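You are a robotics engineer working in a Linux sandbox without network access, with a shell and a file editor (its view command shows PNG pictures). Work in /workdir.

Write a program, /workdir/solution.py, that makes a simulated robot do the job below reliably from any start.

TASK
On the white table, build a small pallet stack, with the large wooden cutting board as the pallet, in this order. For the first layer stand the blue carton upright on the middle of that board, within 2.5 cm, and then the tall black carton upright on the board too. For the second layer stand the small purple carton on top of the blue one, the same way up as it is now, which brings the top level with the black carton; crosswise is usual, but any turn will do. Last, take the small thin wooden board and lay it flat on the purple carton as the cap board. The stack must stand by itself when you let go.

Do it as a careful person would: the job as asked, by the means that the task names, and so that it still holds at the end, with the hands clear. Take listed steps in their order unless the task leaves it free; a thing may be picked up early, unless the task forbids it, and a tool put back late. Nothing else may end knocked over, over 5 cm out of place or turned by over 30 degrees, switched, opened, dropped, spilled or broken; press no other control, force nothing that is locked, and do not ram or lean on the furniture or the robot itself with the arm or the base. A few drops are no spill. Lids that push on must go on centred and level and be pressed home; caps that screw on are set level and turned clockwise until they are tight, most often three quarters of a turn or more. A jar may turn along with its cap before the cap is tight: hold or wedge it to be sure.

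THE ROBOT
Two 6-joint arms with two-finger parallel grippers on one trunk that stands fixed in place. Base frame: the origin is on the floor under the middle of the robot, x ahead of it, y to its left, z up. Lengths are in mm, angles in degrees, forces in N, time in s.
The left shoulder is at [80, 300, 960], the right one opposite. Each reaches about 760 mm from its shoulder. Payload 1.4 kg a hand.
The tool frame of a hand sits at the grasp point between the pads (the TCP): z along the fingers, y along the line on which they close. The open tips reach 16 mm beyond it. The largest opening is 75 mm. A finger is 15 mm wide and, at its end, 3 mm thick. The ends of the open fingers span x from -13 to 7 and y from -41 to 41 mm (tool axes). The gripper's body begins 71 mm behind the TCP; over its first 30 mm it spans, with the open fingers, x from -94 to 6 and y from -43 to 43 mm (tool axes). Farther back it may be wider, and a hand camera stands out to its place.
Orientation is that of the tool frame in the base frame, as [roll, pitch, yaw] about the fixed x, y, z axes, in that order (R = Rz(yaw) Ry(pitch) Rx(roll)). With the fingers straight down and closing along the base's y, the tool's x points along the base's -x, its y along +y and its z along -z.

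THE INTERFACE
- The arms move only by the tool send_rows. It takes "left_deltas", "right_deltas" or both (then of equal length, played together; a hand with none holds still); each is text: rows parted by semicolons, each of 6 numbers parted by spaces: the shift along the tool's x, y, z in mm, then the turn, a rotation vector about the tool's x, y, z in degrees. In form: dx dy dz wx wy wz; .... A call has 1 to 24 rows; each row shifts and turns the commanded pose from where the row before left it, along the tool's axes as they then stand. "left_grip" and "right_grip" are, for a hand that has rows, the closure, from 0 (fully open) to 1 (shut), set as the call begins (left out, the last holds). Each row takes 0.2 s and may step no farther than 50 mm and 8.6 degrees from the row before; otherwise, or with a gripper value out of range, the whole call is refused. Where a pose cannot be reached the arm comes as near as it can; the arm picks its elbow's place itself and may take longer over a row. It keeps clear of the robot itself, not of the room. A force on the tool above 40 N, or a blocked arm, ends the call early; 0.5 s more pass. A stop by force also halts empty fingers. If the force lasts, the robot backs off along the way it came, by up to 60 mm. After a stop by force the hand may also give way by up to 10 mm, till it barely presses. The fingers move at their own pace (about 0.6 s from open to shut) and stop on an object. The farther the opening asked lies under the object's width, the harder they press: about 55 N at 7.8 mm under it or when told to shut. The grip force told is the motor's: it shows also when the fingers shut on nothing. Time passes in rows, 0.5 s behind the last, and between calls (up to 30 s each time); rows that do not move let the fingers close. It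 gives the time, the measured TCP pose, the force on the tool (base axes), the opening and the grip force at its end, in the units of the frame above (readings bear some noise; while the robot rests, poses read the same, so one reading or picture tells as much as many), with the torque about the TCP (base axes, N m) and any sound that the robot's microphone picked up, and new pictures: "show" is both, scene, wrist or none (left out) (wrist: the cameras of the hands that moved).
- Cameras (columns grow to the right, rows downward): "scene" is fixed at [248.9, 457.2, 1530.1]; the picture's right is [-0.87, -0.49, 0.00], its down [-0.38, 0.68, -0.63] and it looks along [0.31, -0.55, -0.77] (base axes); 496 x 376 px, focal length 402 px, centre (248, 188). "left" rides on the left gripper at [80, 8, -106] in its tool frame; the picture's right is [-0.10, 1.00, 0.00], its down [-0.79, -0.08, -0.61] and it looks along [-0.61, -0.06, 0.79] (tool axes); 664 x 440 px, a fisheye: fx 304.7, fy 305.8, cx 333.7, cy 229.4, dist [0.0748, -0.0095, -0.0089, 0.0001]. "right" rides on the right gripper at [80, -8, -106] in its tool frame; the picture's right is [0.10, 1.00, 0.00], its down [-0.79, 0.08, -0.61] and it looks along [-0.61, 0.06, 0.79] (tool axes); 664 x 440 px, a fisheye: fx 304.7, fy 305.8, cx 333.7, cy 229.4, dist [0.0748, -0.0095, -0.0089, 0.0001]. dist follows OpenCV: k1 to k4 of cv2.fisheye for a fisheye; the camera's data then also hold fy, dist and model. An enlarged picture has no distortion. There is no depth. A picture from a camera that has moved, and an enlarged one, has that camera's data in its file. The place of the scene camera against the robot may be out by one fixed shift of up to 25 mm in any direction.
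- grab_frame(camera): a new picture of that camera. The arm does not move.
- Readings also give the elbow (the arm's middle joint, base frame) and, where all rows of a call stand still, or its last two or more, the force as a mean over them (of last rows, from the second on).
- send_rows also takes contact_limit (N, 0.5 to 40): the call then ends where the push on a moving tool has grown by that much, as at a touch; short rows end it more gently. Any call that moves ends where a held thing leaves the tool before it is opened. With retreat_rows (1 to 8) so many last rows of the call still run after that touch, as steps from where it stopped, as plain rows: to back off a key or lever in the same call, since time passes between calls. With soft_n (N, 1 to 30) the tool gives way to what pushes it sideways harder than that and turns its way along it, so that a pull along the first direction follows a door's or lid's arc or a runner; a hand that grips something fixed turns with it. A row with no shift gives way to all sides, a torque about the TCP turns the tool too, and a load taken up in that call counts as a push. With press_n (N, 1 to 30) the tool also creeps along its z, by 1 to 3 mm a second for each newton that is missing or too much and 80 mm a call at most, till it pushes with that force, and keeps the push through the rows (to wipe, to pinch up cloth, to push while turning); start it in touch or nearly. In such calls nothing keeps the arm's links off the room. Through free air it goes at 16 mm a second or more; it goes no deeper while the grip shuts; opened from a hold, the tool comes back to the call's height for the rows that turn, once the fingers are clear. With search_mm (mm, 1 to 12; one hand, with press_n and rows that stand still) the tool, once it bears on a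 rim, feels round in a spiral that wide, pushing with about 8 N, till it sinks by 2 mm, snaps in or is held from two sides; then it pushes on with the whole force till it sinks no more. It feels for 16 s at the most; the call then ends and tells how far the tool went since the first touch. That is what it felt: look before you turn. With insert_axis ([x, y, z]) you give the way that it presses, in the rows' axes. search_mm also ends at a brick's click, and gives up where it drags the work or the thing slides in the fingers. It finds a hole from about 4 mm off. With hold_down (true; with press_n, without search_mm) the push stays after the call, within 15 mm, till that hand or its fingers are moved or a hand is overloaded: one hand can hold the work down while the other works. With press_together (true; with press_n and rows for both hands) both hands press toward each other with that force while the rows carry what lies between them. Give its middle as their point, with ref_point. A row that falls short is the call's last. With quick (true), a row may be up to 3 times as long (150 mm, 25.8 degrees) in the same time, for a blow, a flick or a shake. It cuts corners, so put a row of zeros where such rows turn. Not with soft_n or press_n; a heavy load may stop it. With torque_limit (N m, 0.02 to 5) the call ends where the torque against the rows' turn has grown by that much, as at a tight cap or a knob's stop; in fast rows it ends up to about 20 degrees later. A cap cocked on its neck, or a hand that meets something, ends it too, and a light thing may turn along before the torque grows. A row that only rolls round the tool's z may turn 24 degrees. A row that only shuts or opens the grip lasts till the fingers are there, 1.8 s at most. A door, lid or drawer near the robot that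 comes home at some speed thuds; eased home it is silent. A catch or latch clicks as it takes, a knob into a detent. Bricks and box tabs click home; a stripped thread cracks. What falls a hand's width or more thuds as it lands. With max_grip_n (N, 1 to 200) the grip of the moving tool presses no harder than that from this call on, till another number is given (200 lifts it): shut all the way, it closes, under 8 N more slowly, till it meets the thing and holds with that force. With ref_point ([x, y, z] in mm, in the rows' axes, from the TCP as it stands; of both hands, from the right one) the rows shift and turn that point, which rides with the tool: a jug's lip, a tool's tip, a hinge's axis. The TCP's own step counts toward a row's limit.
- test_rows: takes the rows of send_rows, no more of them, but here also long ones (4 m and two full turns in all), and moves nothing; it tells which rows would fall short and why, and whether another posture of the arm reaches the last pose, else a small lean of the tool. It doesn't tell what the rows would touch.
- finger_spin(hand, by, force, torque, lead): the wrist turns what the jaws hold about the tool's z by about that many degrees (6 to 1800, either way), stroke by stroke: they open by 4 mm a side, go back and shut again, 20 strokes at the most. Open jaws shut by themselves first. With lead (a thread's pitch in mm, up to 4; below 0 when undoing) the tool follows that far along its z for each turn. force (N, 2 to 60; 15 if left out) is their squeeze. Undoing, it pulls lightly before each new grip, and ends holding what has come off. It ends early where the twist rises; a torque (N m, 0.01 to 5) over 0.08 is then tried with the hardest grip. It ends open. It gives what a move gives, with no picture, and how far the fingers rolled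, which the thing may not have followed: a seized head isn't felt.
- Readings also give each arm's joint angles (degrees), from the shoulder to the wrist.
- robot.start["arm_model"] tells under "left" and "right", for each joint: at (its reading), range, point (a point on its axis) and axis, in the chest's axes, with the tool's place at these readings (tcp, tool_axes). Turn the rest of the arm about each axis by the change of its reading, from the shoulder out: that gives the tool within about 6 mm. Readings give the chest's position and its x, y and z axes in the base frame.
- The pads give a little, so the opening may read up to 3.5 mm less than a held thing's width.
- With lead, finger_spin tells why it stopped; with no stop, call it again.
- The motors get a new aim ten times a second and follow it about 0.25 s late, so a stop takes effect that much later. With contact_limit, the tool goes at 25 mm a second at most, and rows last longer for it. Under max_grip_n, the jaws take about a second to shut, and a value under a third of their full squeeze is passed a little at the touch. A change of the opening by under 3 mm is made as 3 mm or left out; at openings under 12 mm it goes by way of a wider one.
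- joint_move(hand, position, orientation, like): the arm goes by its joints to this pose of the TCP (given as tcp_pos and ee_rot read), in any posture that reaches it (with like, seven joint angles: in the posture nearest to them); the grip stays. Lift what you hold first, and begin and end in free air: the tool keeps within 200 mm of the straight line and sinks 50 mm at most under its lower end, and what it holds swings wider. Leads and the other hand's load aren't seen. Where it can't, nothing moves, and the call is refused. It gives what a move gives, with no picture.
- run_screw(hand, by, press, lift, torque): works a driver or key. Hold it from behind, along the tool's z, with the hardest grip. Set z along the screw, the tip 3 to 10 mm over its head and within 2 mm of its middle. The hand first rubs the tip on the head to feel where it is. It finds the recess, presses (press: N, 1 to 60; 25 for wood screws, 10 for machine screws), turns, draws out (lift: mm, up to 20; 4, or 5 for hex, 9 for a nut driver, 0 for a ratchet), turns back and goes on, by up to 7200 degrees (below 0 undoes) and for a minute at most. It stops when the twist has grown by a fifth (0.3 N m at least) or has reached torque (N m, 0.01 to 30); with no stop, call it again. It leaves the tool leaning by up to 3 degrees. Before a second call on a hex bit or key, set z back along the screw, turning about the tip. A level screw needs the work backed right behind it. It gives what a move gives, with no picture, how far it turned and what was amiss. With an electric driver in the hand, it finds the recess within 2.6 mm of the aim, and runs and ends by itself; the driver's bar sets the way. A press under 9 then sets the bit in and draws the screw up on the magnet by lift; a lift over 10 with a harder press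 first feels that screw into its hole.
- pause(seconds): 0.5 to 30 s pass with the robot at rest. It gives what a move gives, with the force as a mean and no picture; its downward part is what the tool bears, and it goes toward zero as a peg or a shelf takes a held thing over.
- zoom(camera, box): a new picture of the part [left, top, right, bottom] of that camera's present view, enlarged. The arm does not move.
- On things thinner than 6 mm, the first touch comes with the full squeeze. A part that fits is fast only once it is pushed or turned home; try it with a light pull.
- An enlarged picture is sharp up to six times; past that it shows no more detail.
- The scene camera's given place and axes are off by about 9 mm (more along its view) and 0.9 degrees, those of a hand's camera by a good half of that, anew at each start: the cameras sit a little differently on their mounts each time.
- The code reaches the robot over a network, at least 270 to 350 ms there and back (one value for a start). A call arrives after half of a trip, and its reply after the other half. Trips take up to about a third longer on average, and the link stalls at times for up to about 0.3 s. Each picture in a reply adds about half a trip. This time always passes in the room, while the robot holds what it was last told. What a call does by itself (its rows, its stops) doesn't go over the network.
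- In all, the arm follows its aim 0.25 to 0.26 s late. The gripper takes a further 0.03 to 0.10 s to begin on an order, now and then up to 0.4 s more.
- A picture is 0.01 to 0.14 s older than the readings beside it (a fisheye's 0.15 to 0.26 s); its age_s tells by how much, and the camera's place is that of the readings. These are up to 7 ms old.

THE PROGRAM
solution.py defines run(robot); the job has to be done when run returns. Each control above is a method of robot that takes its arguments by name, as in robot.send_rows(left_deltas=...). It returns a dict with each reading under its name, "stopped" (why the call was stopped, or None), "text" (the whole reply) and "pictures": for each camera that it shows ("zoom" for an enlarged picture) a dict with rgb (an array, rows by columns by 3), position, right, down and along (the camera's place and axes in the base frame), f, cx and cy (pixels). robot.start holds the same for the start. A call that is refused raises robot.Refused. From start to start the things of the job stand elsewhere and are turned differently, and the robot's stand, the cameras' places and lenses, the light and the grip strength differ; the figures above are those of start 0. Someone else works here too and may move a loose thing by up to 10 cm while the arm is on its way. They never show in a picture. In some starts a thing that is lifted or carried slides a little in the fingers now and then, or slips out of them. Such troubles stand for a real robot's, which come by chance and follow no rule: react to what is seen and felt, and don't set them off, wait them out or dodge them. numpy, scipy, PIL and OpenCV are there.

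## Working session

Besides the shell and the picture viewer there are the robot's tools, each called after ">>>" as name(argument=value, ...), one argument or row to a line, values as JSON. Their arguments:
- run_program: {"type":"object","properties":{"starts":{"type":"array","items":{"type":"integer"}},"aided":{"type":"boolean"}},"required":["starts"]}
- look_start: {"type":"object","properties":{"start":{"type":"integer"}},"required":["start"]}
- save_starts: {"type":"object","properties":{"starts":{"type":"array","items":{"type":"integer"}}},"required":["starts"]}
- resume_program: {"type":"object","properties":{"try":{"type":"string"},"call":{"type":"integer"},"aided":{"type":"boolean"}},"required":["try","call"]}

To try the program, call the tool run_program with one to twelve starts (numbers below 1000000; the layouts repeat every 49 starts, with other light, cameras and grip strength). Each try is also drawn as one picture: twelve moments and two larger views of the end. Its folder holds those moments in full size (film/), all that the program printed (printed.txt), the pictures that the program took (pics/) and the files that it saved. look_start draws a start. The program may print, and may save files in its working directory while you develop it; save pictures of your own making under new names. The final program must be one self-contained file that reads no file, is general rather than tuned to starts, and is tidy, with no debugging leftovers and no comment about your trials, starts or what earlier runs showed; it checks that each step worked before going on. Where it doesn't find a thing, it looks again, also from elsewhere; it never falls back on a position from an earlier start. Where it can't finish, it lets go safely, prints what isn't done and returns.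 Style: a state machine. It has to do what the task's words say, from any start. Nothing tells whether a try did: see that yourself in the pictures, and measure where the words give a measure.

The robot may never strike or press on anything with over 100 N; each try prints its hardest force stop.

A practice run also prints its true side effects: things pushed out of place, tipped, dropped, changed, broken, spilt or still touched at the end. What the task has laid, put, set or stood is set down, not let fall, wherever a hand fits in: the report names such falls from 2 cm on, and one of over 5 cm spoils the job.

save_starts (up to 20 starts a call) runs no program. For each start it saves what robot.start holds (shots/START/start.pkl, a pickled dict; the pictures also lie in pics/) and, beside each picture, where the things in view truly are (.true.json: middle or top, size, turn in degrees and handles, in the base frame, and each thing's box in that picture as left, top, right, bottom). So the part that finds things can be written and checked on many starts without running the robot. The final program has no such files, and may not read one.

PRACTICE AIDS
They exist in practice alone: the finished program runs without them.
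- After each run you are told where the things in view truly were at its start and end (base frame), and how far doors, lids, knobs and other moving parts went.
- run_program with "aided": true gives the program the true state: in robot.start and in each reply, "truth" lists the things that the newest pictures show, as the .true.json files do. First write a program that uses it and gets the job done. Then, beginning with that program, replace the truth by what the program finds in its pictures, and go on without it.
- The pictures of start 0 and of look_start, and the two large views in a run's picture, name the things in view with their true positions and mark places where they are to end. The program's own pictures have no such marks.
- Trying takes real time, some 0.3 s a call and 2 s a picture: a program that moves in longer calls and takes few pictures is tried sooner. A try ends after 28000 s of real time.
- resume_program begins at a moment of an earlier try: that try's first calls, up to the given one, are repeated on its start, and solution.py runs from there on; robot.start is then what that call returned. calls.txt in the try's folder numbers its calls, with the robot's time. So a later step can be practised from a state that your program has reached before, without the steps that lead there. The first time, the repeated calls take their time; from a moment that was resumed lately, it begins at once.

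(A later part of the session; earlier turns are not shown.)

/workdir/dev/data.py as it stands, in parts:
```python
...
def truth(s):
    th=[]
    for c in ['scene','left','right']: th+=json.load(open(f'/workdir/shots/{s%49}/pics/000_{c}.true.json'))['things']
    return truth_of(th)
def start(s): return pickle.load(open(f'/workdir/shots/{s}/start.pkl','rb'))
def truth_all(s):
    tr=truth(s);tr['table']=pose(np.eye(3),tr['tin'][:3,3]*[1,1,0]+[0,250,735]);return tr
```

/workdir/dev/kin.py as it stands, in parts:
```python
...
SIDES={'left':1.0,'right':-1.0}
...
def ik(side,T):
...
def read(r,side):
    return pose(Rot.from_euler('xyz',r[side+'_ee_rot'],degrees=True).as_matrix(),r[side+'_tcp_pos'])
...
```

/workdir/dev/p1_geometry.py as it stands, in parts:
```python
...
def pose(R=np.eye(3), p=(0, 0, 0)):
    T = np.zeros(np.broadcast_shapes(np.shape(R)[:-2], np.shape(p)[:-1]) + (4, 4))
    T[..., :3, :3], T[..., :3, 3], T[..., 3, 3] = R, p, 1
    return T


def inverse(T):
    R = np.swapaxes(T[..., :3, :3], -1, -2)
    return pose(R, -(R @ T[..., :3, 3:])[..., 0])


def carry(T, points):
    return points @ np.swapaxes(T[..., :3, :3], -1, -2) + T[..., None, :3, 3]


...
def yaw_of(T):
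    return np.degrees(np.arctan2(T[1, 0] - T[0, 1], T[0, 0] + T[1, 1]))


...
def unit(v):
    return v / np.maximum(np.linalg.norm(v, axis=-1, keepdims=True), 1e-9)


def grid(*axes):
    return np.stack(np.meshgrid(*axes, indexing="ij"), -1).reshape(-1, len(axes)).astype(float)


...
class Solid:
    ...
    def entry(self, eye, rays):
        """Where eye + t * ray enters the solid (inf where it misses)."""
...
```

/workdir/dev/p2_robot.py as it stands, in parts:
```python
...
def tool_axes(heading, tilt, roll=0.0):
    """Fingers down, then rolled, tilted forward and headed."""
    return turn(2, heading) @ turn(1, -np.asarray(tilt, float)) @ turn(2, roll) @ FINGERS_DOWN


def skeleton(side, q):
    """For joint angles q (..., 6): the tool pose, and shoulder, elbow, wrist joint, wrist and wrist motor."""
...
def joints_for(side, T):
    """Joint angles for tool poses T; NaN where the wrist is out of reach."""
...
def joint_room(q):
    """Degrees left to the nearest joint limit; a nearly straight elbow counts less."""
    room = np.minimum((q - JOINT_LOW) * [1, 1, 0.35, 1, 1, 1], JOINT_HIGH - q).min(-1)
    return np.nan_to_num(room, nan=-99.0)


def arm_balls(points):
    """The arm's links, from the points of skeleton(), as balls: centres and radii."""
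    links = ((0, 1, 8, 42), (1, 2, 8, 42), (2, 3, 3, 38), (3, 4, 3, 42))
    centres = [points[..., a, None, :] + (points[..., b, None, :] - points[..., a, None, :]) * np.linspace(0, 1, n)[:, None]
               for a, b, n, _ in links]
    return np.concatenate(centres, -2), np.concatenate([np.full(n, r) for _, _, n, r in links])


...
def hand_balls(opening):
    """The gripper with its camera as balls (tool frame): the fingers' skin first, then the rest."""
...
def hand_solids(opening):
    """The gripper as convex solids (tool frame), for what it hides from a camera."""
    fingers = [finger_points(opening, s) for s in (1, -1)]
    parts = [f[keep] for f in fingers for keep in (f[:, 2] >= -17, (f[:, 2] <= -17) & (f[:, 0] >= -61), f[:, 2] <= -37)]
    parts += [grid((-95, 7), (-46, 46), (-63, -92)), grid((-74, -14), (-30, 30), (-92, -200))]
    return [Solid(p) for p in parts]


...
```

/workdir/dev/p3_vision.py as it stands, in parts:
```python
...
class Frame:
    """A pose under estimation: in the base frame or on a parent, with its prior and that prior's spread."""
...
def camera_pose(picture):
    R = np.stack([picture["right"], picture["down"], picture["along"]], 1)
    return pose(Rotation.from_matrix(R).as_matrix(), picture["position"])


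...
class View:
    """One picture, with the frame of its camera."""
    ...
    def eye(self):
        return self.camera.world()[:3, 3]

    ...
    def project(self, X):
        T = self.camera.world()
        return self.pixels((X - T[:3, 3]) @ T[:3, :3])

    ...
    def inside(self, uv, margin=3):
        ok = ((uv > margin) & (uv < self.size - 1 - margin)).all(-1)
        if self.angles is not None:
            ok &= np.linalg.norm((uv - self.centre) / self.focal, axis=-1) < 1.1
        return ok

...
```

```bash
cd /workdir; cat dev/p3_vision.py
```

```text
from p2_robot import *  #DEV


# ---------------------------------------------------------------- cameras and colours

COLOUR = {"table": "white", "pallet": "wood", "cap": "wood", "tin": "red", "blue": "blue", "purple": "purple", "black": "black",
          "left": "black", "right": "black"}
TABLE_TOP = 760.0


class Frame:
    """A pose under estimation: in the base frame or on a parent, with its prior and that prior's spread."""

    def __init__(self, T, parent=None):
        self.T, self.parent = T, parent
        self.expect(np.zeros(6))

    def expect(self, spread, T=None):
        self.T = self.T if T is None else T
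        spread = np.array(spread, float)
        self.prior, self.covariance = self.T, spread if spread.ndim == 2 else np.diag(np.maximum(spread, 1e-3) ** 2)
        return self

    def world(self):
        return self.T if self.parent is None else self.parent.world() @ self.T

    def lineage(self):
        return [self] + (self.parent.lineage() if self.parent else [])

    def motion(self, X):
        """How world points X riding on this frame move with its twist: (n, 3, 6)."""
        A = np.eye(3) if self.parent is None else self.parent.world()[:3, :3]
        spin = np.radians(np.cross(A.T[None], (X - self.world()[:3, 3])[:, None])).transpose(0, 2, 1)
        return np.concatenate([np.broadcast_to(A, spin.shape), spin], 2)


def camera_pose(picture):
    R = np.stack([picture["right"], picture["down"], picture["along"]], 1)
    return pose(Rotation.from_matrix(R).as_matrix(), picture["position"])


def above(x, level, softness):
    return 0.5 + 0.5 * np.tanh((x - level) / (2 * softness))


def pick(image, uv):
    """The image's values at the pixel places uv (..., 2), interpolated."""
    flat = np.asarray(uv, np.float32).reshape(-1, 2)
    padded = np.resize(flat, (-(-max(len(flat), 1) // 1024), 1024, 2))
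    values = cv2.remap(image, padded, None, cv2.INTER_LINEAR, borderMode=cv2.BORDER_REPLICATE)
    return values.reshape((-1,) + image.shape[2:])[:len(flat)].reshape(uv.shape[:-1] + image.shape[2:])


class View:
    """One picture, with the frame of its camera."""

    def __init__(self, picture, camera):
        self.camera = camera
        self.rgb = cv2.GaussianBlur(np.asarray(picture["rgb"], np.float32), (0, 0), 0.7)
        self.focal = np.array([picture["f"], picture.get("fy", picture["f"])], float)
        self.centre = np.array([picture["cx"], picture["cy"]], float)
        self.size = np.array(self.rgb.shape[1::-1])
        self.angles = self.radii = None
        if picture.get("model") == "fisheye":
            self.angles = np.linspace(0, 1.45, 300)
            self.radii = self.angles * np.polyval(np.r_[picture["dist"][::-1], 1], self.angles ** 2)
        self.robot_depth = np.full(self.rgb.shape[:2], 1e5, np.float32)
        self.colours = {}

    def eye(self):
        return self.camera.world()[:3, 3]

    def pixels(self, C):
        """Pixel places of points in the camera's axes; far outside the picture for those it can't see."""
        if self.angles is None:
            scale = 1 / np.maximum(C[..., 2], 1e-3)
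        else:
            r = np.maximum(np.hypot(C[..., 0], C[..., 1]), 1e-6)
            scale = np.interp(np.arctan2(r, C[..., 2]), self.angles, self.radii, right=50.0) / r
        return np.clip(C[..., :2] * scale[..., None] * self.focal + self.centre, -2e4, 2e4)

    def project(self, X):
        T = self.camera.world()
        return self.pixels((X - T[:3, 3]) @ T[:3, :3])

    def rays(self, uv):
        """Unit rays (base frame) through pixel places."""
        m = (uv - self.centre) / self.focal
        r = np.maximum(np.linalg.norm(m, axis=-1, keepdims=True), 1e-9)
        angle = np.arctan(r) if self.angles is None else np.interp(r, self.radii, self.angles)
        return np.concatenate([m / r * np.sin(angle), np.cos(angle)], -1) @ self.camera.world()[:3, :3].T

    def inside(self, uv, margin=3):
        ok = ((uv > margin) & (uv < self.size - 1 - margin)).all(-1)
        if self.angles is not None:
            ok &= np.linalg.norm((uv - self.centre) / self.focal, axis=-1) < 1.1
        return ok

    def sparse_pixels(self, step):
        return grid(np.arange(step / 2, self.size[1], step), np.arange(step / 2, self.size[0], step))[:, ::-1]

    def tint(self):
        """The camera's colour cast, from where the white table is expected."""
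        uv = self.sparse_pixels(4)
        rays, eye = self.rays(uv), self.eye()
        hit = eye + rays * ((TABLE_TOP - eye[2]) / np.minimum(rays[:, 2:], -1e-6))
        zone = (np.abs(hit[:, 0] - 600) < 250) & (np.abs(hit[:, 1] + 50) < 380)
        c = pick(self.rgb, uv[zone])
        c = c[c[:, 2] > 0.7 * np.percentile(c[:, 2], 80)] + 1
        unclipped = c[c.max(1) < 250]
        c = unclipped if len(unclipped) > 40 else c
        cool = c[:, 2] / c[:, 0]
        return np.median((c / c[:, 2:])[cool >= np.percentile(cool, 30)], 0)

    def balance(self, tint):
        """Maps of how well each pixel fits each colour."""
        white = tint * max(np.percentile((self.rgb / tint).min(2), 92), 110)
        L = np.log((self.rgb / white.astype(np.float32)) + 0.03)
        red, blue, light = L[..., 0] - L[..., 1], L[..., 2] - L[..., 1], L[..., 1]
        grey = 1 - above(np.hypot(red, blue), 0.2, 0.03)
        self.colours = {
            "blue": above(blue - red, 0.33, 0.05) * above(-red, 0.04, 0.03),
            "purple": above(red + blue, 0.28, 0.05) * above(np.minimum(red, blue), 0.05, 0.025),
            "red": above(red, 0.58, 0.07),
            "wood": above(red - blue, 0.28, 0.035) * above(light, -1.35, 0.1) * above(-red, -0.42, 0.04) * above(-blue, 0.1, 0.03),
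            "black": above(-light, 0.95, 0.12) * grey,
            "white": above(light, -0.85, 0.1) * grey}
        return self

    def mask_robot(self, solids, balls):
        """Note how far off the robot is in each pixel: solids are (Solid, pose) pairs, balls (centres, radii)."""
        uv = self.sparse_pixels(4)
        rays, eye = self.rays(uv), self.eye()
        depth = np.full(len(uv), 1e5)
        for solid, T in solids:
            depth = np.minimum(depth, solid.entry(carry(inverse(T), eye[None])[0], rays @ T[:3, :3]))
        for centre, radius in zip(*balls):
            along = rays @ (centre - eye)
            hit = (along > 0) & (np.sum((centre - eye) ** 2) - along ** 2 < radius ** 2)
            depth[hit] = np.minimum(depth[hit], along[hit] - radius)
        coarse = depth.reshape(-1, len(np.arange(2, self.size[0], 4))).astype(np.float32)
        self.robot_depth = cv2.resize(cv2.erode(coarse, np.ones((3, 3))), tuple(self.size), interpolation=cv2.INTER_NEAREST)
        return self

    def clear(self, name, X, uv, things):
        """Which of these points of a thing are in plain sight. The black carton can't be told from the robot behind it."""
        eye = self.eye()
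        distance = np.linalg.norm(X - eye, axis=-1)
        ok = self.inside(uv) & (pick(self.robot_depth, uv.round()) > (1e4 if name == "black" else distance))
        for n, frame in things.items():
            if n not in (name, "table") and ok.any():
                T = frame.world()
                ok[ok] = SHAPES[n].entry(carry(inverse(T), eye[None])[0], (X[ok] - eye) @ T[:3, :3]) > 0.99
        return ok

    def outline(self, name, T, spacing):
        """Points on the outline of a thing at pose T, about spacing pixels apart, and the way outward at each."""
        P, D = SHAPES[name].outline(carry(inverse(T), self.eye()[None])[0], spacing / self.focal[0])
        X = carry(T, P)
        return X, unit(np.cross(D @ T[:3, :3].T, X - self.eye()))


# ---------------------------------------------------------------- fitting shapes to pictures

def find_edges(view, name, things, reach):
    """Along a thing's expected outline: the points, their pixel normals, how far off its edge lies, and how surely."""
    X, out = view.outline(name, things[name].world(), 10 if name == "table" else 5)
    uv = view.project(X)
    normal = unit(view.project(X + 0.1 * out) - uv)
    slack = min(reach, 3) * out * np.linalg.norm(X - view.eye(), axis=1, keepdims=True) / view.focal[0]
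    ok = view.clear(name, X + slack, view.project(X + slack), things) & view.clear(name, X - slack, view.project(X - slack), things)
    X, uv, normal = X[ok], uv[ok], normal[ok]
    if not len(X):
        return X, normal, np.zeros(0), np.zeros(0)
    steps = np.arange(-reach - 4, reach + 5.0)
    lines = (uv[:, None, None] + steps[:, None, None] * normal[:, None, None]
             + np.array([-1.5, 0, 1.5])[:, None] * (normal @ [[0, 1], [-1, 0]])[:, None, None])
    member = pick(view.colours[COLOUR[name]], lines).mean(2)
    colour = pick(view.rgb, lines).mean(2)
    slope = np.linalg.norm(colour[:, 2:] - colour[:, :-2], axis=2)
    n = 2 * reach + 1
    change = sum(member[:, 4 - k:4 - k + n] - member[:, 4 + k:4 + k + n] for k in (2, 3, 4)) / 3
    change *= view.inside(lines[:, 4:-4, 1])
    strength = np.clip(change - 0.15, 0, 0.5) * slope[:, 3:-3] ** 0.7
    best = (strength * np.exp(-0.5 * (steps[4:-4] / reach) ** 2)).argmax(1)
    rows = np.arange(len(X))
    a, b, c = (slope[rows, best + 3 + k] for k in (-1, 0, 1))
    offset = steps[best + 4] + np.clip(0.5 * (a - c) / np.minimum(a - 2 * b + c, -1e-3), -0.7, 0.7)
    return X, normal, offset, np.clip((change[rows, best] - 0.2) / 0.3, 0, 1) * np.clip(b / 14, 0, 1)


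def pixel_gradient(view, X, normal):
    """How far each point moves along its pixel normal for a millimetre along each base axis."""
    return np.einsum("nkp,np->nk", view.project(X[:, None] + 0.1 * np.eye(3)) - view.project(X)[:, None], normal) / 0.1


def fit(views, things, free, reaches=(12, 8, 5, 3, 3), names=None):
    """Move the free frames so that the things' outlines meet the edges in the views. Gives the covariance."""
    column = {frame: 6 * i for i, frame in enumerate(free)}
    stiffness = block_diag(*[np.linalg.inv(f.covariance) for f in free])
    for reach in reaches:
        blocks, offsets, weights = [np.zeros((0, len(stiffness)))], [np.zeros(0)], [np.zeros(0)]
        for view in views:
            for name in names or things:
                X, normal, offset, weight = find_edges(view, name, things, reach)
                gradient = pixel_gradient(view, X, normal)
                J = np.zeros((len(X), len(stiffness)))
                for frames, sign in ((things[name].lineage(), 1), (view.camera.lineage(), -1)):
                    for frame in frames:
                        if frame in column:
                            J[:, column[frame]:column[frame] + 6] += sign * np.einsum("nk,nkj->nj", gradient, frame.motion(X))
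                blocks.append(J)
                offsets.append(offset)
                weights.append(weight * (0.4 if name == "table" else 1))
        J, offset, weight = np.concatenate(blocks), np.concatenate(offsets), np.concatenate(weights)
        pull = stiffness @ np.concatenate([twist_between(f.T, f.prior) for f in free])
        step = np.zeros(len(stiffness))
        for scale in (0.8, 0.5, 0.35, 0.3):
            w = weight / (1 + ((offset - J @ step) / (scale * reach)) ** 2) ** 2 / (0.4 * reach) ** 2
            H = J.T @ (J * w[:, None]) + stiffness
            step = np.linalg.solve(H, J.T @ (w * offset) + pull)
        for frame, i in column.items():
            frame.T = nudged(frame.T, step[i:i + 6])
    return np.linalg.inv(H)


def agreement(views, name, things):
    """How many outline points of a thing should show in the views, and at how many an edge is really there."""
    edges = [find_edges(view, name, things, 4) for view in views]
    return sum(len(e[0]) for e in edges), sum(np.sum(e[3] * (np.abs(e[2]) < 1.8)) for e in edges)


# ---------------------------------------------------------------- coarse search

def probes(view, name, T, spacing, width):
    """Points on a thing's outline, with the step (width mm, or 3 pixels at least) to just outside it."""
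    distance = np.linalg.norm(T[:3, 3] - view.eye())
    X, out = view.outline(name, T, spacing * view.focal[0] / distance)
    depth = np.linalg.norm(X - view.eye(), axis=1, keepdims=True)
    return X, out * np.maximum(width, 3 * depth / view.focal[0])


def evidence(view, name, inner, outer, valid):
    """For pairs of pixel places: up to 1 where the thing's colour ends between them, below 0 where it is missing."""
    member = view.colours[COLOUR[name]]
    within, beyond = pick(member, inner), pick(member, outer)
    return (within * (1 - beyond) - 0.6 * (1 - within)) * (valid & view.inside(inner) & view.inside(outer))


def scan(views, name, things, T, shifts, width):
    """The evidence for a thing at pose T under each of the shifts."""
    total = np.zeros(len(shifts))
    for view in views:
        X, out = probes(view, name, T, 14, width)
        if len(X):
            X = X + shifts[:, None]
            inner = view.project(X - out)
            valid = view.clear(name, X - out, inner, things)
            total += evidence(view, name, inner, view.project(X + out), valid).sum(1)
    return total


def shows(views, name, centre, radius):
    """Whether any view has the thing's colour near this place."""
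    X = centre + grid(*[np.linspace(-radius, radius, 7)] * 2, [-20, 0, 20])
    return any((pick(v.colours[COLOUR[name]], v.project(X)) * v.inside(v.project(X)) > 0.5).sum() >= 2 for v in views)


def search(views, name, things, cells, attitudes, height):
    """The best pose of a thing among the attitudes, in 100 mm cells at these places; height(R) gives its middle's z."""
    coarse = grid(*[np.arange(-43.75, 50, 12.5)] * 2, [0])
    found = []
    for xy in cells:
        if shows(views, name, np.r_[xy, height(attitudes[0])], 50):
            for R in attitudes:
                T = pose(R, np.r_[xy, height(R)])
                scores = scan(views, name, {}, T, coarse, 9)
                found.append((scores.max(), shifted(T, coarse[scores.argmax()])))
    fine = grid(*[np.arange(-12, 13, 4)] * 2, [0])
    best = (-np.inf, None)
    for _, T in sorted(found, key=lambda f: -f[0])[:10]:
        for angle in (-7, 0, 7):
            turned = nudged(T, np.array([0, 0, 0, 0, 0, angle]))
            scores = scan(views, name, things, turned, fine, 5)
            best = max(best, (scores.max(), shifted(turned, fine[scores.argmax()])), key=lambda f: f[0])
    return best


def realign(view, things, frame, degrees):
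    """Turn the frame that carries the view's camera, by up to so many degrees, till the things match the picture."""
    centre, limit = np.zeros(3), degrees
    for width in (10, 5):
        turns = centre + grid(*[np.linspace(-limit, limit, 9)] * 3)
        R = Rotation.from_rotvec(turns, degrees=True).as_matrix()
        pivot = frame.world()[:3, 3]
        cameras = inverse(pose(R, pivot - R @ pivot) @ view.camera.world())
        total = -2.0 * np.sum(turns ** 2, 1) / degrees ** 2
        for name, thing in things.items():
            X, out = probes(view, name, thing.world(), 40 if name == "table" else 14, width)
            keep = view.inside(view.project(X), -40)
            if keep.any() and frame not in thing.lineage():
                X, out = X[keep], out[keep]
                inner, outer = view.pixels(carry(cameras, X - out)), view.pixels(carry(cameras, X + out))
                valid = view.clear(name, X, view.project(X), things) & (pick(view.robot_depth, inner.round()) > 1e4)
                total += evidence(view, name, inner, outer, valid).sum(1)
        centre, limit = turns[total.argmax()], limit / 3
    frame.T = nudged(frame.T, np.r_[0, 0, 0, centre])


def calibrate_mount(views, side):
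    """Find where a hand's camera really sits from how its open fingers show in the views."""
    camera = views[0].camera.expect([5, 4, 5, 0.3, 0.3, 0.3])
    jaws = {side: camera.parent}
    shifts = grid(*[np.arange(-13.5, 14, 1.5)] * 3)
    total = -0.02 * np.sum(shifts ** 2, 1)
    for view in views:
        X, out = view.outline(side, camera.parent.T, 5)
        X = X - (shifts @ camera.parent.T[:3, :3].T)[:, None]
        total += evidence(view, side, view.project(X - 1.5 * out), view.project(X + 1.5 * out), True).sum(1)
    camera.T = shifted(camera.T, shifts[total.argmax()])
    fit(views, jaws, [camera], (8, 5, 4, 3))
    expected, found = agreement(views, side, jaws)
    return found / max(expected, 1)
```

```bash
cd /workdir; cat dev/kin.py dev/data.py dev/viz.py dev/mont.py solution.py
```

```text
import numpy as np
from scipy.spatial.transform import Rotation as Rot
SIDES={'left':1.0,'right':-1.0}
UPPER,FORE,BEND,LINK=264.0,252.25,13.76,74.0
WRIST=np.array([-44.0,0,-166.3])
QLO=np.array([-148.,-88,2,-88,2,-118]);QHI=np.array([173.,118,175,88,178,118])
def rx(a):
    c,s=np.cos(np.radians(a)),np.sin(np.radians(a));return np.array([[1,0,0],[0,c,-s],[0,s,c]])
def ry(a):
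    c,s=np.cos(np.radians(a)),np.sin(np.radians(a));return np.array([[c,0,s],[0,1,0],[-s,0,c]])
def rz(a):
    c,s=np.cos(np.radians(a)),np.sin(np.radians(a));return np.array([[c,-s,0],[s,c,0],[0,0,1]])
R0=np.diag([-1.,1,-1])
def pose(R,p):
    T=np.eye(4);T[:3,:3]=R;T[:3,3]=p;return T
def inv(T): return pose(T[:3,:3].T,-T[:3,:3].T@T[:3,3])
def fk(side,q):
    s=SIDES[side];a=np.radians([q[1],q[1]+q[2]-BEND,q[1]+q[2]+q[3]]);L=np.array([UPPER,FORE,LINK])
    Z=rz(-s*q[0])
    W=np.array([60,300*s,960])+Z@np.array([20+L@np.sin(a),0,L@np.cos(a)])
    R=Z@ry(q[1]+q[2]+q[3]-180)@rx(s*(q[4]-90))@rz(s*q[5])@R0
    return pose(R,W-R@WRIST)
def ik(side,T):
    s=SIDES[side];R=T[:3,:3];W=T[:3,3]+R@WRIST-np.array([60,300*s,960])
    az=np.degrees(np.arctan2(W[1],W[0]));M=rz(-az)@R@R0
    b=np.degrees(np.arcsin(np.clip(-M[1,2],-1,1)));a=np.degrees(np.arctan2(M[0,2],M[2,2]));c=np.degrees(np.arctan2(M[1,0],M[1,1]))
    tot=a+180
    r=np.hypot(W[0],W[1])-20-LINK*np.sin(np.radians(tot));h=W[2]-LINK*np.cos(np.radians(tot))
    k=(r*r+h*h-UPPER**2-FORE**2)/(2*UPPER*FORE)
    if abs(k)>1: return None
    e=np.arccos(k);q2=np.degrees(np.arctan2(r,h)-np.arctan2(FORE*np.sin(e),UPPER+FORE*k));q4=np.degrees(e)+BEND
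    return np.array([-s*az,q2,q4,tot-q2-q4,90+s*b,s*c])
def margin(q):
    if q is None: return -99
    return min((q-QLO).min(),(QHI-q).min(),q[2]-BEND)
def tool(p,az,tilt,roll=0):
    return pose(rz(az)@ry(-tilt)@rz(roll)@R0,p)
def read(r,side):
    return pose(Rot.from_euler('xyz',r[side+'_ee_rot'],degrees=True).as_matrix(),r[side+'_tcp_pos'])
def readq(r,side): return np.delete(np.array(r[side+'_joint angles']),2)
def delta(A,B):
    D=inv(A)@B;return np.r_[D[:3,3],Rot.from_matrix(D[:3,:3]).as_rotvec(degrees=True)]
class Mover:
    def __init__(s,robot):
        s.robot=robot;s.r=robot.start;s.cmd={k:read(s.r,k) for k in SIDES}
    def play(s,paths,**kw):
        n=max(len(p) for p in paths.values())
        for i in range(0,n,24):
            a={}
            for k,p in paths.items():
                rows=[]
                for j in range(i,min(n,i+24)):
                    T=p[min(j,len(p)-1)];rows.append(' '.join('%.3f'%v for v in delta(s.cmd[k],T)));s.cmd[k]=T
                a[k+'_deltas']=';'.join(rows)
            s.r=s.robot.send_rows(**a,**(kw if i+24>=n else {x:y for x,y in kw.items() if x!='show'}))
            if s.r['stopped']: print('STOPPED',s.r['stopped']);break
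        return s.r
    def jpath(s,k,T):
        q0=ik(k,s.cmd[k]);q1=ik(k,T)
        for n in range(1,200):
            P=[fk(k,q0+(q1-q0)*t) for t in np.linspace(0,1,n+1)]
            D=np.array([delta(a,b) for a,b in zip(P,P[1:])])
            if np.linalg.norm(D[:,:3],axis=1).max()<40 and np.linalg.norm(D[:,3:],axis=1).max()<8: return P[1:]+P[-1:]
    def go(s,goals,**kw): return s.play({k:s.jpath(k,T) for k,T in goals.items()},**kw)
if __name__=='__main__':
    import pickle
    for st in [0,1,5,11]:
        d=pickle.load(open(f'shots/{st}/start.pkl','rb'))
        for k in SIDES:
            print(np.round(delta(fk(k,readq(d,k)),read(d,k)),2),np.round(ik(k,read(d,k))-readq(d,k),2))
    q=np.array([20,30,80,20,60,50.])
    for k in SIDES: print(ik(k,fk(k,q)))
import pickle,json,numpy as np,glob
from kin import *
NAMES={'descaler box':'blue','clip box':'black','cream charger box':'purple','sandwich board':'cap','caddy tin':'tin','wooden board':'pallet'}
def truth_of(things):
    return {NAMES[t['name']]:pose(rz(t['yaw']),t['centre']) for t in things if t['name'] in NAMES}
def truth(s):
    th=[]
    for c in ['scene','left','right']: th+=json.load(open(f'/workdir/shots/{s%49}/pics/000_{c}.true.json'))['things']
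    return truth_of(th)
def start(s): return pickle.load(open(f'/workdir/shots/{s}/start.pkl','rb'))
def truth_all(s):
    tr=truth(s);tr['table']=pose(np.eye(3),tr['tin'][:3,3]*[1,1,0]+[0,250,735]);return tr
from p3_vision import *
from mont import mont
def overlay(view,things,S=1,names=None):
    im=cv2.resize(view.rgb.astype('u1'),None,fx=S,fy=S,interpolation=cv2.INTER_CUBIC)[:,:,::-1].copy()
    for n in names or things:
        X,nm,off,w=find_edges(view,n,things,4)
        for p,o,ww in zip(view.project(X),off,w):
            c=(0,255,0) if ww>.3 and abs(o)<1.8 else ((0,200,255) if ww>.3 else (0,0,255))
            cv2.circle(im,tuple(np.round(((p+.5)*S-.5)*16).astype(int)),16,c,-1,cv2.LINE_AA,4)
    return im
def classes(view):
    cols={'blue':(255,0,0),'purple':(255,0,255),'red':(0,0,255),'wood':(0,200,255),'black':(0,160,0),'white':(255,255,255)}
    im=np.clip(sum(view.colours[k][...,None]*np.array(c) for k,c in cols.items()),0,255).astype('u1')
    m=(view.robot_depth<1e4).astype('u1');im[cv2.morphologyEx(m,cv2.MORPH_GRADIENT,np.ones((2,2)))>0]=(255,255,0)
    return im
import pickle,numpy as np,cv2,sys
def mont(ims,cols):
    h=max(i.shape[0] for i in ims);w=max(i.shape[1] for i in ims)
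    rows=(len(ims)+cols-1)//cols
    M=np.zeros((rows*h,cols*w,3),np.uint8)
    for k,i in enumerate(ims):
        M[k//cols*h:k//cols*h+i.shape[0],k%cols*w:k%cols*w+i.shape[1]]=i
    return M
if __name__=='__main__':
  for b in range(0,40,12):
    ims=[]
    for s in range(b,min(40,b+12)):
        d=pickle.load(open(f'shots/{s}/start.pkl','rb'))
        im=d['pictures']['scene']['rgb'][:,:,::-1].copy()
        cv2.putText(im,str(s),(5,25),0,0.9,(0,255,255),2)
        ims.append(im)
    cv2.imwrite(f'view/m{b}.png',mont(ims,4))
import sys,pickle;sys.path.insert(0,'/workdir/dev')
from kin import *
PTS=np.array([[x,y,z,1] for x,z in((7,16),(-12,16),(-95,-52),(7,-70)) for y in(-65,65)]+[[100,0,-110,1],[84,0,-100,1],[-44,70,-170,1],[-44,-70,-170,1]]).T
def run(robot):
    m=Mover(robot);log=[];rng=np.random.default_rng(int(robot.start['pictures']['scene']['position'][0]))
    def keep(tag): log.append((tag,m.r))
    up={k:[pose(m.cmd[k][:3,:3],m.cmd[k][:3,3]+[0,0,d]) for d in (30,60,85,100)] for k in SIDES}
    m.play(up)
    m.go({k:tool([380,300*s,1030],0,10) for k,s in SIDES.items()})
    m.go({k:tool([150,560*s,1000],70*s,5) for k,s in SIDES.items()})
    m.r=robot.send_rows(left_deltas='0 0 0 0 0 0',right_deltas='0 0 0 0 0 0',show='both');keep('park')
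    m.go({k:tool([330,260*s,1005],-10*s,2) for k,s in SIDES.items()},show='both');keep('survey')
    m.r=robot.send_rows(left_deltas='0 0 0 0 0 0',right_deltas='0 0 0 0 0 0',left_grip=1,right_grip=1,show='wrist');keep('shut')
    m.r=robot.send_rows(left_deltas='0 0 0 0 0 0',right_deltas='0 0 0 0 0 0',left_grip=0,right_grip=0)
    for k,s in SIDES.items():
        o='left' if k=='right' else 'right'
        m.go({k:tool([330,260*s,1020],-10*s,10),o:tool([150,-560*s,1000],-70*s,5)})
        n=0
        while n<12:
            T=tool([rng.uniform(300,680),s*rng.uniform(-100,380),rng.uniform(1000,1090)],rng.uniform(-70,70),rng.uniform(0,90),rng.uniform(-110,110))
            if margin(ik(k,T))<5: continue
            c=(T@[80,0,-106,1])[:3];a=T[:3,:3]@[-.45,0,.89];d=np.array([580,-50,800])-c
            if a@d/np.linalg.norm(d)<.8: continue
            if min((P@PTS)[2].min() for P in m.jpath(k,T))<985: continue
            m.go({k:T});m.r=robot.send_rows(**{k+'_deltas':'0 0 0 0 0 0'},show='wrist');m.r['cmd']=T;keep(k);n+=1
    pickle.dump(log,open('log.pkl','wb'))
```

View /workdir/start0/pics/000_scene.png

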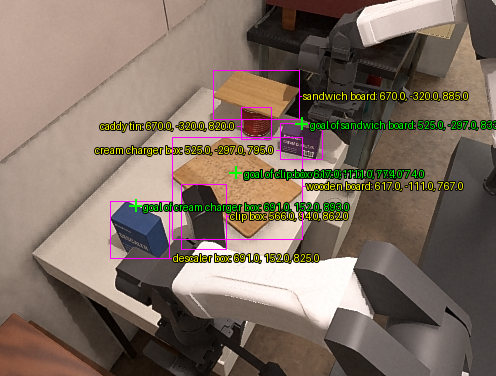

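```bash
cd /workdir; cat > /tmp/lay.py <<'E'
import sys;sys.path.insert(0,'/workdir/dev')
from data import *
from p1_geometry import yaw_of
for s in range(40):
    t=truth(s);d=start(s)
    print(s,' '.join('%s(%d,%d,%d)'%(n[:3],t[n][0,3],t[n][1,3],yaw_of(t[n])) for n in ['pallet','blue','black','purple','cap'] if n in t),np.round(d['left_tcp_pos'][:2]).astype(int))
E
python /tmp/lay.py; ls runs/005_start0 runs/005_start0/film; cat runs/005_start0/calls.txt | head -20
```

```text
0 pal(617,-111,-14) blu(691,152,0) bla(566,94,142) pur(525,-297,-170) cap(670,-320,0) [398 303]
1 pal(518,-50,151) blu(608,164,0) bla(433,235,108) pur(423,-334,119) cap(620,-320,0) [498 301]
2 pal(639,-38,96) blu(694,198,0) bla(452,248,-16) pur(462,-302,8) cap(620,-320,0) [305 301]
3 pal(625,19,50) blu(619,290,0) bla(499,290,29) pur(572,-293,-114) cap(670,-270,0) [305 298]
4 pal(626,-92,-159) blu(720,200,0) bla(506,129,43) pur(463,-384,-96) cap(620,-370,0) [398 297]
5 pal(725,-140,107) blu(768,166,0) bla(498,104,7) pur(463,-409,-64) cap(670,-370,0) [394 299]
6 pal(501,-117,0) blu(564,77,0) bla(451,250,96) pur(465,-340,-85) cap(570,-320,0) [306 298]
7 pal(571,-44,-4) blu(484,129,0) bla(512,237,99) pur(493,-327,52) cap(620,-320,0) [309 302]
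8 pal(584,-75,178) blu(536,148,0) bla(424,194,-14) pur(531,-315,-105) cap(620,-370,0) [395 299]
9 pal(621,-76,0) blu(684,248,0) bla(484,147,168) pur(503,-266,-149) cap(620,-320,0) [396 302]
10 pal(483,3,-96) blu(655,103,0) bla(564,228,151) pur(509,-308,-148) cap(620,-270,0) [397 300]
11 pal(581,28,160) blu(609,284,0) bla(425,236,59) pur(419,-236,-85) cap(620,-270,0) [324 539]
12 pal(586,20,-179) blu(630,237,0) bla(449,174,-89) pur(495,-267,-128) cap(620,-270,0) [399 301]
13 pal(596,-45,-173) blu(578,154,0) bla(434,193,50) pur(417,-248,114) cap(620,-370,0) [303 302]
14 pal(509,-67,79) blu(590,179,0) bla(377,196,7) pur(452,-314,127) cap(570,-320,0) [397 298]
15 pal(618,-6,-7) blu(661,193,0) bla(522,187,75) pur(473,-286,-137) cap(620,-320,0) [398 301]
16 pal(595,-59,86) blu(696,193,0) bla(451,157,-162) pur(434,-274,159) cap(570,-320,0) [394 303]
17 pal(476,-43,-5) blu(529,128,0) bla(418,176,36) pur(427,-403,-138) cap(570,-370,0) [398 300]
18 pal(577,-49,85) blu(724,158,0) bla(427,209,2) pur(495,-343,-176) cap(620,-320,0) [497 302]
19 pal(596,9,3) blu(484,172,0) bla(508,288,-69) pur(445,-257,-39) cap(620,-270,0) [308 301]
20 pal(676,-22,176) blu(741,241,0) bla(468,174,42) pur(506,-308,-19) cap(670,-320,0) [399 299]
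21 pal(545,-73,-171) blu(630,179,0) bla(475,136,-142) pur(461,-317,-114) cap(620,-370,0) [397 303]
22 pal(573,-64,3) blu(544,291,0) bla(420,242,45) pur(406,-250,58) cap(620,-270,0) [497 299]
23 pal(492,-38,-6) blu(733,50,0) bla(542,150,-40) pur(477,-341,61) cap(620,-370,0) [397 303]
24 pal(609,-121,-168) blu(597,96,0) bla(517,199,108) pur(457,-432,-86) cap(620,-370,0) [398 300]
25 pal(629,-103,38) blu(668,163,0) bla(516,195,44) pur(444,-335,-88) cap(620,-370,0) [398 303]
26 pal(600,-97,-176) blu(716,111,0) bla(483,130,89) pur(478,-258,8) cap(620,-270,0) [399 303]
27 pal(517,-42,-103) blu(581,238,0) bla(479,206,-124) pur(559,-312,-10) cap(670,-320,0) [306 302]
28 pal(592,-91,175) blu(671,87,0) bla(462,215,118) pur(452,-368,12) cap(620,-320,0) [307 302]
29 pal(479,-32,92) blu(732,116,0) bla(427,206,-163) pur(484,-345,-166) cap(620,-320,0) [307 302]
30 pal(660,-42,-8) blu(692,178,0) bla(438,195,-166) pur(411,-234,65) cap(620,-270,0) [397 304]
31 pal(482,-61,-168) blu(698,110,0) bla(580,146,37) pur(483,-274,136) cap(620,-320,0) [398 300]
32 pal(594,-85,166) blu(546,190,0) bla(352,177,23) pur(367,-372,63) cap(570,-320,0) [397 304]
33 pal(484,-35,-16) blu(707,60,0) bla(522,170,-154) pur(442,-334,142) cap(620,-320,0) [398 303]
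34 pal(463,-17,-2) blu(664,169,0) bla(354,231,-147) pur(417,-251,-112) cap(570,-270,0) [498 303]
35 pal(624,-131,13) blu(627,143,0) bla(513,115,21) pur(473,-324,-33) cap(620,-370,0) [397 303]
36 pal(579,-68,-8) blu(603,120,0) bla(404,174,144) pur(357,-227,174) cap(570,-370,0) [398 297]
37 pal(557,-111,-21) blu(735,74,0) bla(508,110,-77) pur(492,-302,172) cap(670,-370,0) [398 303]
38 pal(508,-57,-152) blu(752,213,0) bla(607,212,-54) pur(493,-284,-18) cap(620,-320,0) [398 300]
39 pal(430,-39,-11) blu(674,247,0) bla(411,142,78) pur(360,-219,149) cap(570,-270,0) [398 300]
runs/005_start0:
calls.txt
film
film.png
log.pkl
pics
printed.txt
solution.py

runs/005_start0/film:
00_0s.png
01_7s.png
02_18s.png
03_37s.png
04_49s.png
05_65s.png
06_78s.png
07_90s.png
08_100s.png
09_120s.png
10_133s.png
11_142s.png
1 1.5 s send_rows
2 3.0 s send_rows
3 6.1 s send_rows
4 7.3 s send_rows
5 11.1 s send_rows
6 13.1 s send_rows
7 14.9 s send_rows
8 18.2 s send_rows
9 20.9 s send_rows
10 21.9 s send_rows
11 24.2 s send_rows
12 25.2 s send_rows
13 27.5 s send_rows
14 28.6 s send_rows
15 31.3 s send_rows
16 32.3 s send_rows
17 37.0 s send_rows
18 38.1 s send_rows
19 41.8 s send_rows
20 42.9 s send_rows
```

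```bash
cd /workdir; cat > /tmp/sag.py <<'E'
import sys;sys.path.insert(0,'/workdir/dev')
from data import *
np.set_printoptions(precision=2,suppress=True,linewidth=150)
for s in (0,2,7,13,21):
    log=pickle.load(open(f'runs/005_start{s}/log.pkl','rb'))
    for k in SIDES:
        rs=[r for t,r in log if t==k]
        qc=np.array([ik(k,r['cmd']) for r in rs]);qr=np.array([ik(k,read(r,k)) for r in rs])
        e=(qc-qr)[1:];d=np.sign(np.diff(qc,axis=0))
        out=[]
        for j in range(6):
            A=np.c_[np.ones(len(e)),d[:,j]];c=np.linalg.lstsq(A,e[:,j],rcond=None)[0]
            out.append('%5.2f%+5.2f(%.2f)'%(c[0],c[1],np.std(e[:,j]-A@c)))
        print(s,k[0],' '.join(out))
r=log[-1][1];print(r['text']);print({k:v for k,v in r['pictures']['right'].items() if k!='rgb'})
E
python /tmp/sag.py
```

```text
0 l  0.01+0.11(0.11)  0.07+0.57(0.20) -0.22+0.50(0.27)  0.08+0.47(0.26) -0.07+0.22(0.17)  0.07+0.27(0.06)
0 r -0.05+0.19(0.10) -0.13+0.54(0.21)  0.14+0.40(0.31) -0.13+0.46(0.19) -0.08+0.25(0.22) -0.14+0.21(0.19)
2 l  0.02+0.20(0.05)  0.09+0.55(0.34) -0.30+0.73(0.42)  0.15+0.44(0.36) -0.16+0.25(0.14) -0.02+0.26(0.13)
2 r  0.02+0.12(0.11)  0.15+0.53(0.39) -0.27+0.54(0.67)  0.09+0.45(0.48)  0.01+0.48(0.17)  0.06+0.42(0.16)
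7 l -0.04+0.18(0.09) -0.11+0.51(0.28) -0.02+0.43(0.22) -0.27+0.29(0.29) -0.02+0.43(0.15)  0.05+0.19(0.19)
7 r -0.11+0.21(0.08) -0.07+0.60(0.23)  0.03+0.37(0.34) -0.14+0.18(0.22) -0.02+0.29(0.12) -0.09+0.35(0.17)
13 l  0.05+0.18(0.30) -0.07+0.50(0.47)  0.14+0.21(0.63)  0.01+0.14(0.44) -0.06+0.47(0.27)  0.10+0.19(0.27)
13 r -0.07+0.26(0.30) -0.37+0.34(0.29)  0.33+0.27(0.40) -0.08+0.37(0.38) -0.01+0.42(0.25) -0.04+0.23(0.22)
21 l  0.09+0.15(0.13) -0.12+0.54(0.27)  0.09+0.40(0.29) -0.08+0.19(0.25)  0.00+0.39(0.15)  0.03+0.34(0.17)
21 r -0.07+0.15(0.11)  0.07+0.49(0.24) -0.08+0.42(0.36) -0.02+0.55(0.27) -0.12+0.31(0.16)  0.05+0.22(0.12)
time: 136.0
left_tcp_pos: [150.0, 560.1, 1000.4]
left_ee_rot: [179.8, 5.3, -110.1]
left_force: [-0.5, -1.7, -0.9]
left_mean force: [-0.37, -1.09, -0.55]
left_torque: [-0.01, 0.02, -0.01]
left_opening: 75.1
left_grasp_force: 0.0
left_joint angles: [-70.7, 5.6, 0.0, 93.4, 75.7, 90.1, -0.8]
left_elbow: [75.1, 343.1, 1222.9]
right_tcp_pos: [313.7, -179.1, 1067.6]
right_ee_rot: [-164.0, 22.1, -160.2]
right_force: [-2.0, -2.4, -3.5]
right_mean force: [-2.11, -2.92, -3.23]
right_torque: [0.07, 0.0, -0.01]
right_opening: 74.8
right_grasp_force: 0.1
right_joint angles: [35.6, -2.3, 0.0, 87.8, 77.5, 111.3, 15.6]
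right_elbow: [68.0, -295.0, 1223.9]
right joints allow a turn about the tool's z of: [100.0, -140.0]
chest position: [0.1, 0.0, 959.9]
chest axes: [[1.0, 0.0, 0.0], [0.0, 1.0, 0.0], [0.0, 0.0, 1.0]]
{'position': array([ 200.1, -197.2, 1134.8]), 'right': array([-0.31,  0.9 , -0.29]), 'down': array([0.4 , 0.4 , 0.82]), 'along': array([ 0.86,  0.14, -0.49]), 'f': 304.7, 'cx': 333.7, 'cy': 229.4, 'fy': 305.8, 'dist': array([ 0.07, -0.01, -0.01,  0.  ]), 'model': 'fisheye', 'age_s': 0.21}
```

```bash
cd /workdir; cat > /tmp/watch.py <<'E'
import sys;sys.path.insert(0,'/workdir/dev')
from data import truth_all,start
from p3_vision import *
np.set_printoptions(precision=1,suppress=True,linewidth=150)
cams=np.array([start(s)['pictures']['scene']['position'] for s in range(40)])
print(np.unique((cams/25).round()*25,axis=0))
pts=[np.concatenate([carry(T,SHAPES[n].corners[::max(1,len(SHAPES[n].corners)//8)]) for n,T in truth_all(s).items() if n!='table']) for s in range(40)]
hb,hr=hand_balls(75);hb,hr=hb[-38::3],hr[-38::3]+10
d=start(0)
res=[]
for side,s in SIDES.items():
  pic=d['pictures'][side];from data import read
  mount=inverse(read(d,side))@camera_pose(pic)
  for x,y,z,h,t in grid([200,250,300,350],[380,430,480,530],[1000,1040],[-30,-45,-60],[20,30,40]):
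    T=pose(tool_axes(h*s,t),[x,y*s,z]);q=joints_for(side,T)
    if joint_room(q)<8: continue
    _,P=skeleton(side,q);c,r=arm_balls(P);c=np.r_[c,carry(T,hb)];r=np.r_[r,hr]
    occ=[]
    for cam,X in zip(cams,pts):
        u=unit(X-cam);al=u@(c-cam).T;dd=((c-cam)**2).sum(1)-al**2
        occ.append((dd<r**2).any(1).mean())
    v=View(pic,Frame(T@mount));X=np.concatenate(pts);uv=v.project(X)
    vis=v.inside(uv,15)
    for so in hand_solids(75): vis&=so.entry(mount[:3,3],(X-v.eye())@T[:3,:3])>1
    res.append((np.mean(occ)*2+1-vis.mean(),side,x,y,z,h,t,np.mean(occ),np.max(occ),vis.mean(),q.round()))
for side in SIDES:
  for r in sorted([r for r in res if r[1]==side],key=lambda r:r[0])[:12]: print(r[1:7],np.round(r[7:10],2).tolist(),r[10])
E
python /tmp/watch.py
```

```text
[[  150. -1125.  2075.]
 [  150.   350.  1625.]
 [  225.   425.  1575.]
 [  250.  -700.  1450.]
 [  250.  -525.  1600.]
 [  250.   450.  1525.]
 [  275.  -925.  1725.]
 [  275.  -625.  1600.]
 [  275.   425.  1550.]
 [  300.  -725.  1850.]
 [  300.   775.  1800.]
 [  325.  -575.  1625.]
 [  350.   650.  1375.]
 [  425.  -550.  1575.]
 [  425.   450.  1600.]
 [  450.  -600.  1500.]
 [  475.   525.  1600.]
 [  475.  1100.  1700.]
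 [  525.   475.  1600.]
 [  525.   575.  1525.]
 [  550.  -600.  1550.]
 [  550.   625.  1375.]
 [  550.   975.  2125.]
 [  575.  -625.  1550.]
 [  575.   400.  1625.]
 [  575.   700.  1850.]
 [  600.  -600.  1525.]
 [  600.   450.  1625.]
 [  600.   600.  1475.]
 [  650.  -650.  1500.]
 [  650.   525.  1500.]
 [  650.   875.  1650.]
 [  675.   825.  1700.]
 [  675.   925.  1625.]
 [  700.   500.  1550.]
 [  700.   550.  1525.]
 [  725.  -675.  1475.]
 [  725.   350.  1600.]
 [  725.   375.  1600.]
 [  725.   625.  1375.]]
('left', np.float64(350.0), np.float64(480.0), np.float64(1040.0), np.float64(-30.0), np.float64(40.0)) [0.0, 0.04, 0.99] [-44.   6.  87.  73.  52. -69.]
('left', np.float64(350.0), np.float64(430.0), np.float64(1040.0), np.float64(-30.0), np.float64(40.0)) [0.0, 0.08, 0.99] [-36.  -2.  97.  67.  54. -60.]
('left', np.float64(350.0), np.float64(380.0), np.float64(1040.0), np.float64(-30.0), np.float64(40.0)) [0.0, 0.1, 0.98] [-27. -10. 104.  62.  57. -50.]
('left', np.float64(300.0), np.float64(480.0), np.float64(1040.0), np.float64(-30.0), np.float64(40.0)) [0.0, 0.0, 0.97] [-51.   0.  93.  79.  51. -78.]
('left', np.float64(300.0), np.float64(430.0), np.float64(1040.0), np.float64(-30.0), np.float64(40.0)) [0.0, 0.0, 0.97] [-43.  -9. 102.  73.  52. -69.]
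('left', np.float64(300.0), np.float64(380.0), np.float64(1040.0), np.float64(-30.0), np.float64(40.0)) [0.0, 0.0, 0.97] [-33. -18. 109.  68.  55. -57.]
('left', np.float64(350.0), np.float64(530.0), np.float64(1000.0), np.float64(-30.0), np.float64(40.0)) [0.0, 0.0, 0.96] [-50.  15.  86.  71.  51. -77.]
('left', np.float64(350.0), np.float64(480.0), np.float64(1000.0), np.float64(-30.0), np.float64(40.0)) [0.0, 0.02, 0.96] [-44.   5.  97.  64.  52. -69.]
('left', np.float64(350.0), np.float64(430.0), np.float64(1000.0), np.float64(-30.0), np.float64(40.0)) [0.0, 0.04, 0.96] [-36.  -3. 106.  58.  54. -60.]
('left', np.float64(350.0), np.float64(380.0), np.float64(1000.0), np.float64(-30.0), np.float64(40.0)) [0.0, 0.08, 0.96] [-27. -10. 113.  53.  57. -50.]
('left', np.float64(250.0), np.float64(380.0), np.float64(1040.0), np.float64(-30.0), np.float64(40.0)) [0.0, 0.0, 0.94] [-43. -24. 113.  78.  52. -68.]
('left', np.float64(300.0), np.float64(530.0), np.float64(1000.0), np.float64(-30.0), np.float64(40.0)) [0.0, 0.0, 0.94] [-56.  10.  92.  75.  50. -85.]
('right', np.float64(350.0), np.float64(530.0), np.float64(1000.0), np.float64(-30.0), np.float64(40.0)) [0.01, 0.2, 0.98] [-50.  15.  86.  71.  51. -77.]
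('right', np.float64(300.0), np.float64(430.0), np.float64(1040.0), np.float64(-30.0), np.float64(40.0)) [0.01, 0.2, 0.97] [-43.  -9. 102.  73.  52. -69.]
('right', np.float64(300.0), np.float64(480.0), np.float64(1040.0), np.float64(-30.0), np.float64(40.0)) [0.01, 0.24, 0.97] [-51.   0.  93.  79.  51. -78.]
('right', np.float64(250.0), np.float64(380.0), np.float64(1040.0), np.float64(-30.0), np.float64(40.0)) [0.0, 0.06, 0.95] [-43. -24. 113.  78.  52. -68.]
('right', np.float64(300.0), np.float64(530.0), np.float64(1000.0), np.float64(-30.0), np.float64(40.0)) [0.0, 0.06, 0.95] [-56.  10.  92.  75.  50. -85.]
('right', np.float64(350.0), np.float64(480.0), np.float64(1000.0), np.float64(-30.0), np.float64(40.0)) [0.02, 0.34, 0.98] [-44.   5.  97.  64.  52. -69.]
('right', np.float64(300.0), np.float64(380.0), np.float64(1040.0), np.float64(-30.0), np.float64(40.0)) [0.01, 0.26, 0.96] [-33. -18. 109.  68.  55. -57.]
('right', np.float64(300.0), np.float64(480.0), np.float64(1000.0), np.float64(-30.0), np.float64(40.0)) [0.01, 0.12, 0.95] [-51.  -1. 103.  70.  51. -78.]
('right', np.float64(300.0), np.float64(430.0), np.float64(1000.0), np.float64(-30.0), np.float64(40.0)) [0.01, 0.2, 0.95] [-43. -10. 112.  64.  52. -69.]
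('right', np.float64(300.0), np.float64(380.0), np.float64(1000.0), np.float64(-30.0), np.float64(40.0)) [0.01, 0.16, 0.94] [-33. -19. 119.  59.  55. -57.]
('right', np.float64(350.0), np.float64(480.0), np.float64(1040.0), np.float64(-30.0), np.float64(40.0)) [0.03, 0.64, 0.98] [-44.   6.  87.  73.  52. -69.]
('right', np.float64(350.0), np.float64(430.0), np.float64(1000.0), np.float64(-30.0), np.float64(40.0)) [0.02, 0.5, 0.97] [-36.  -3. 106.  58.  54. -60.]
```

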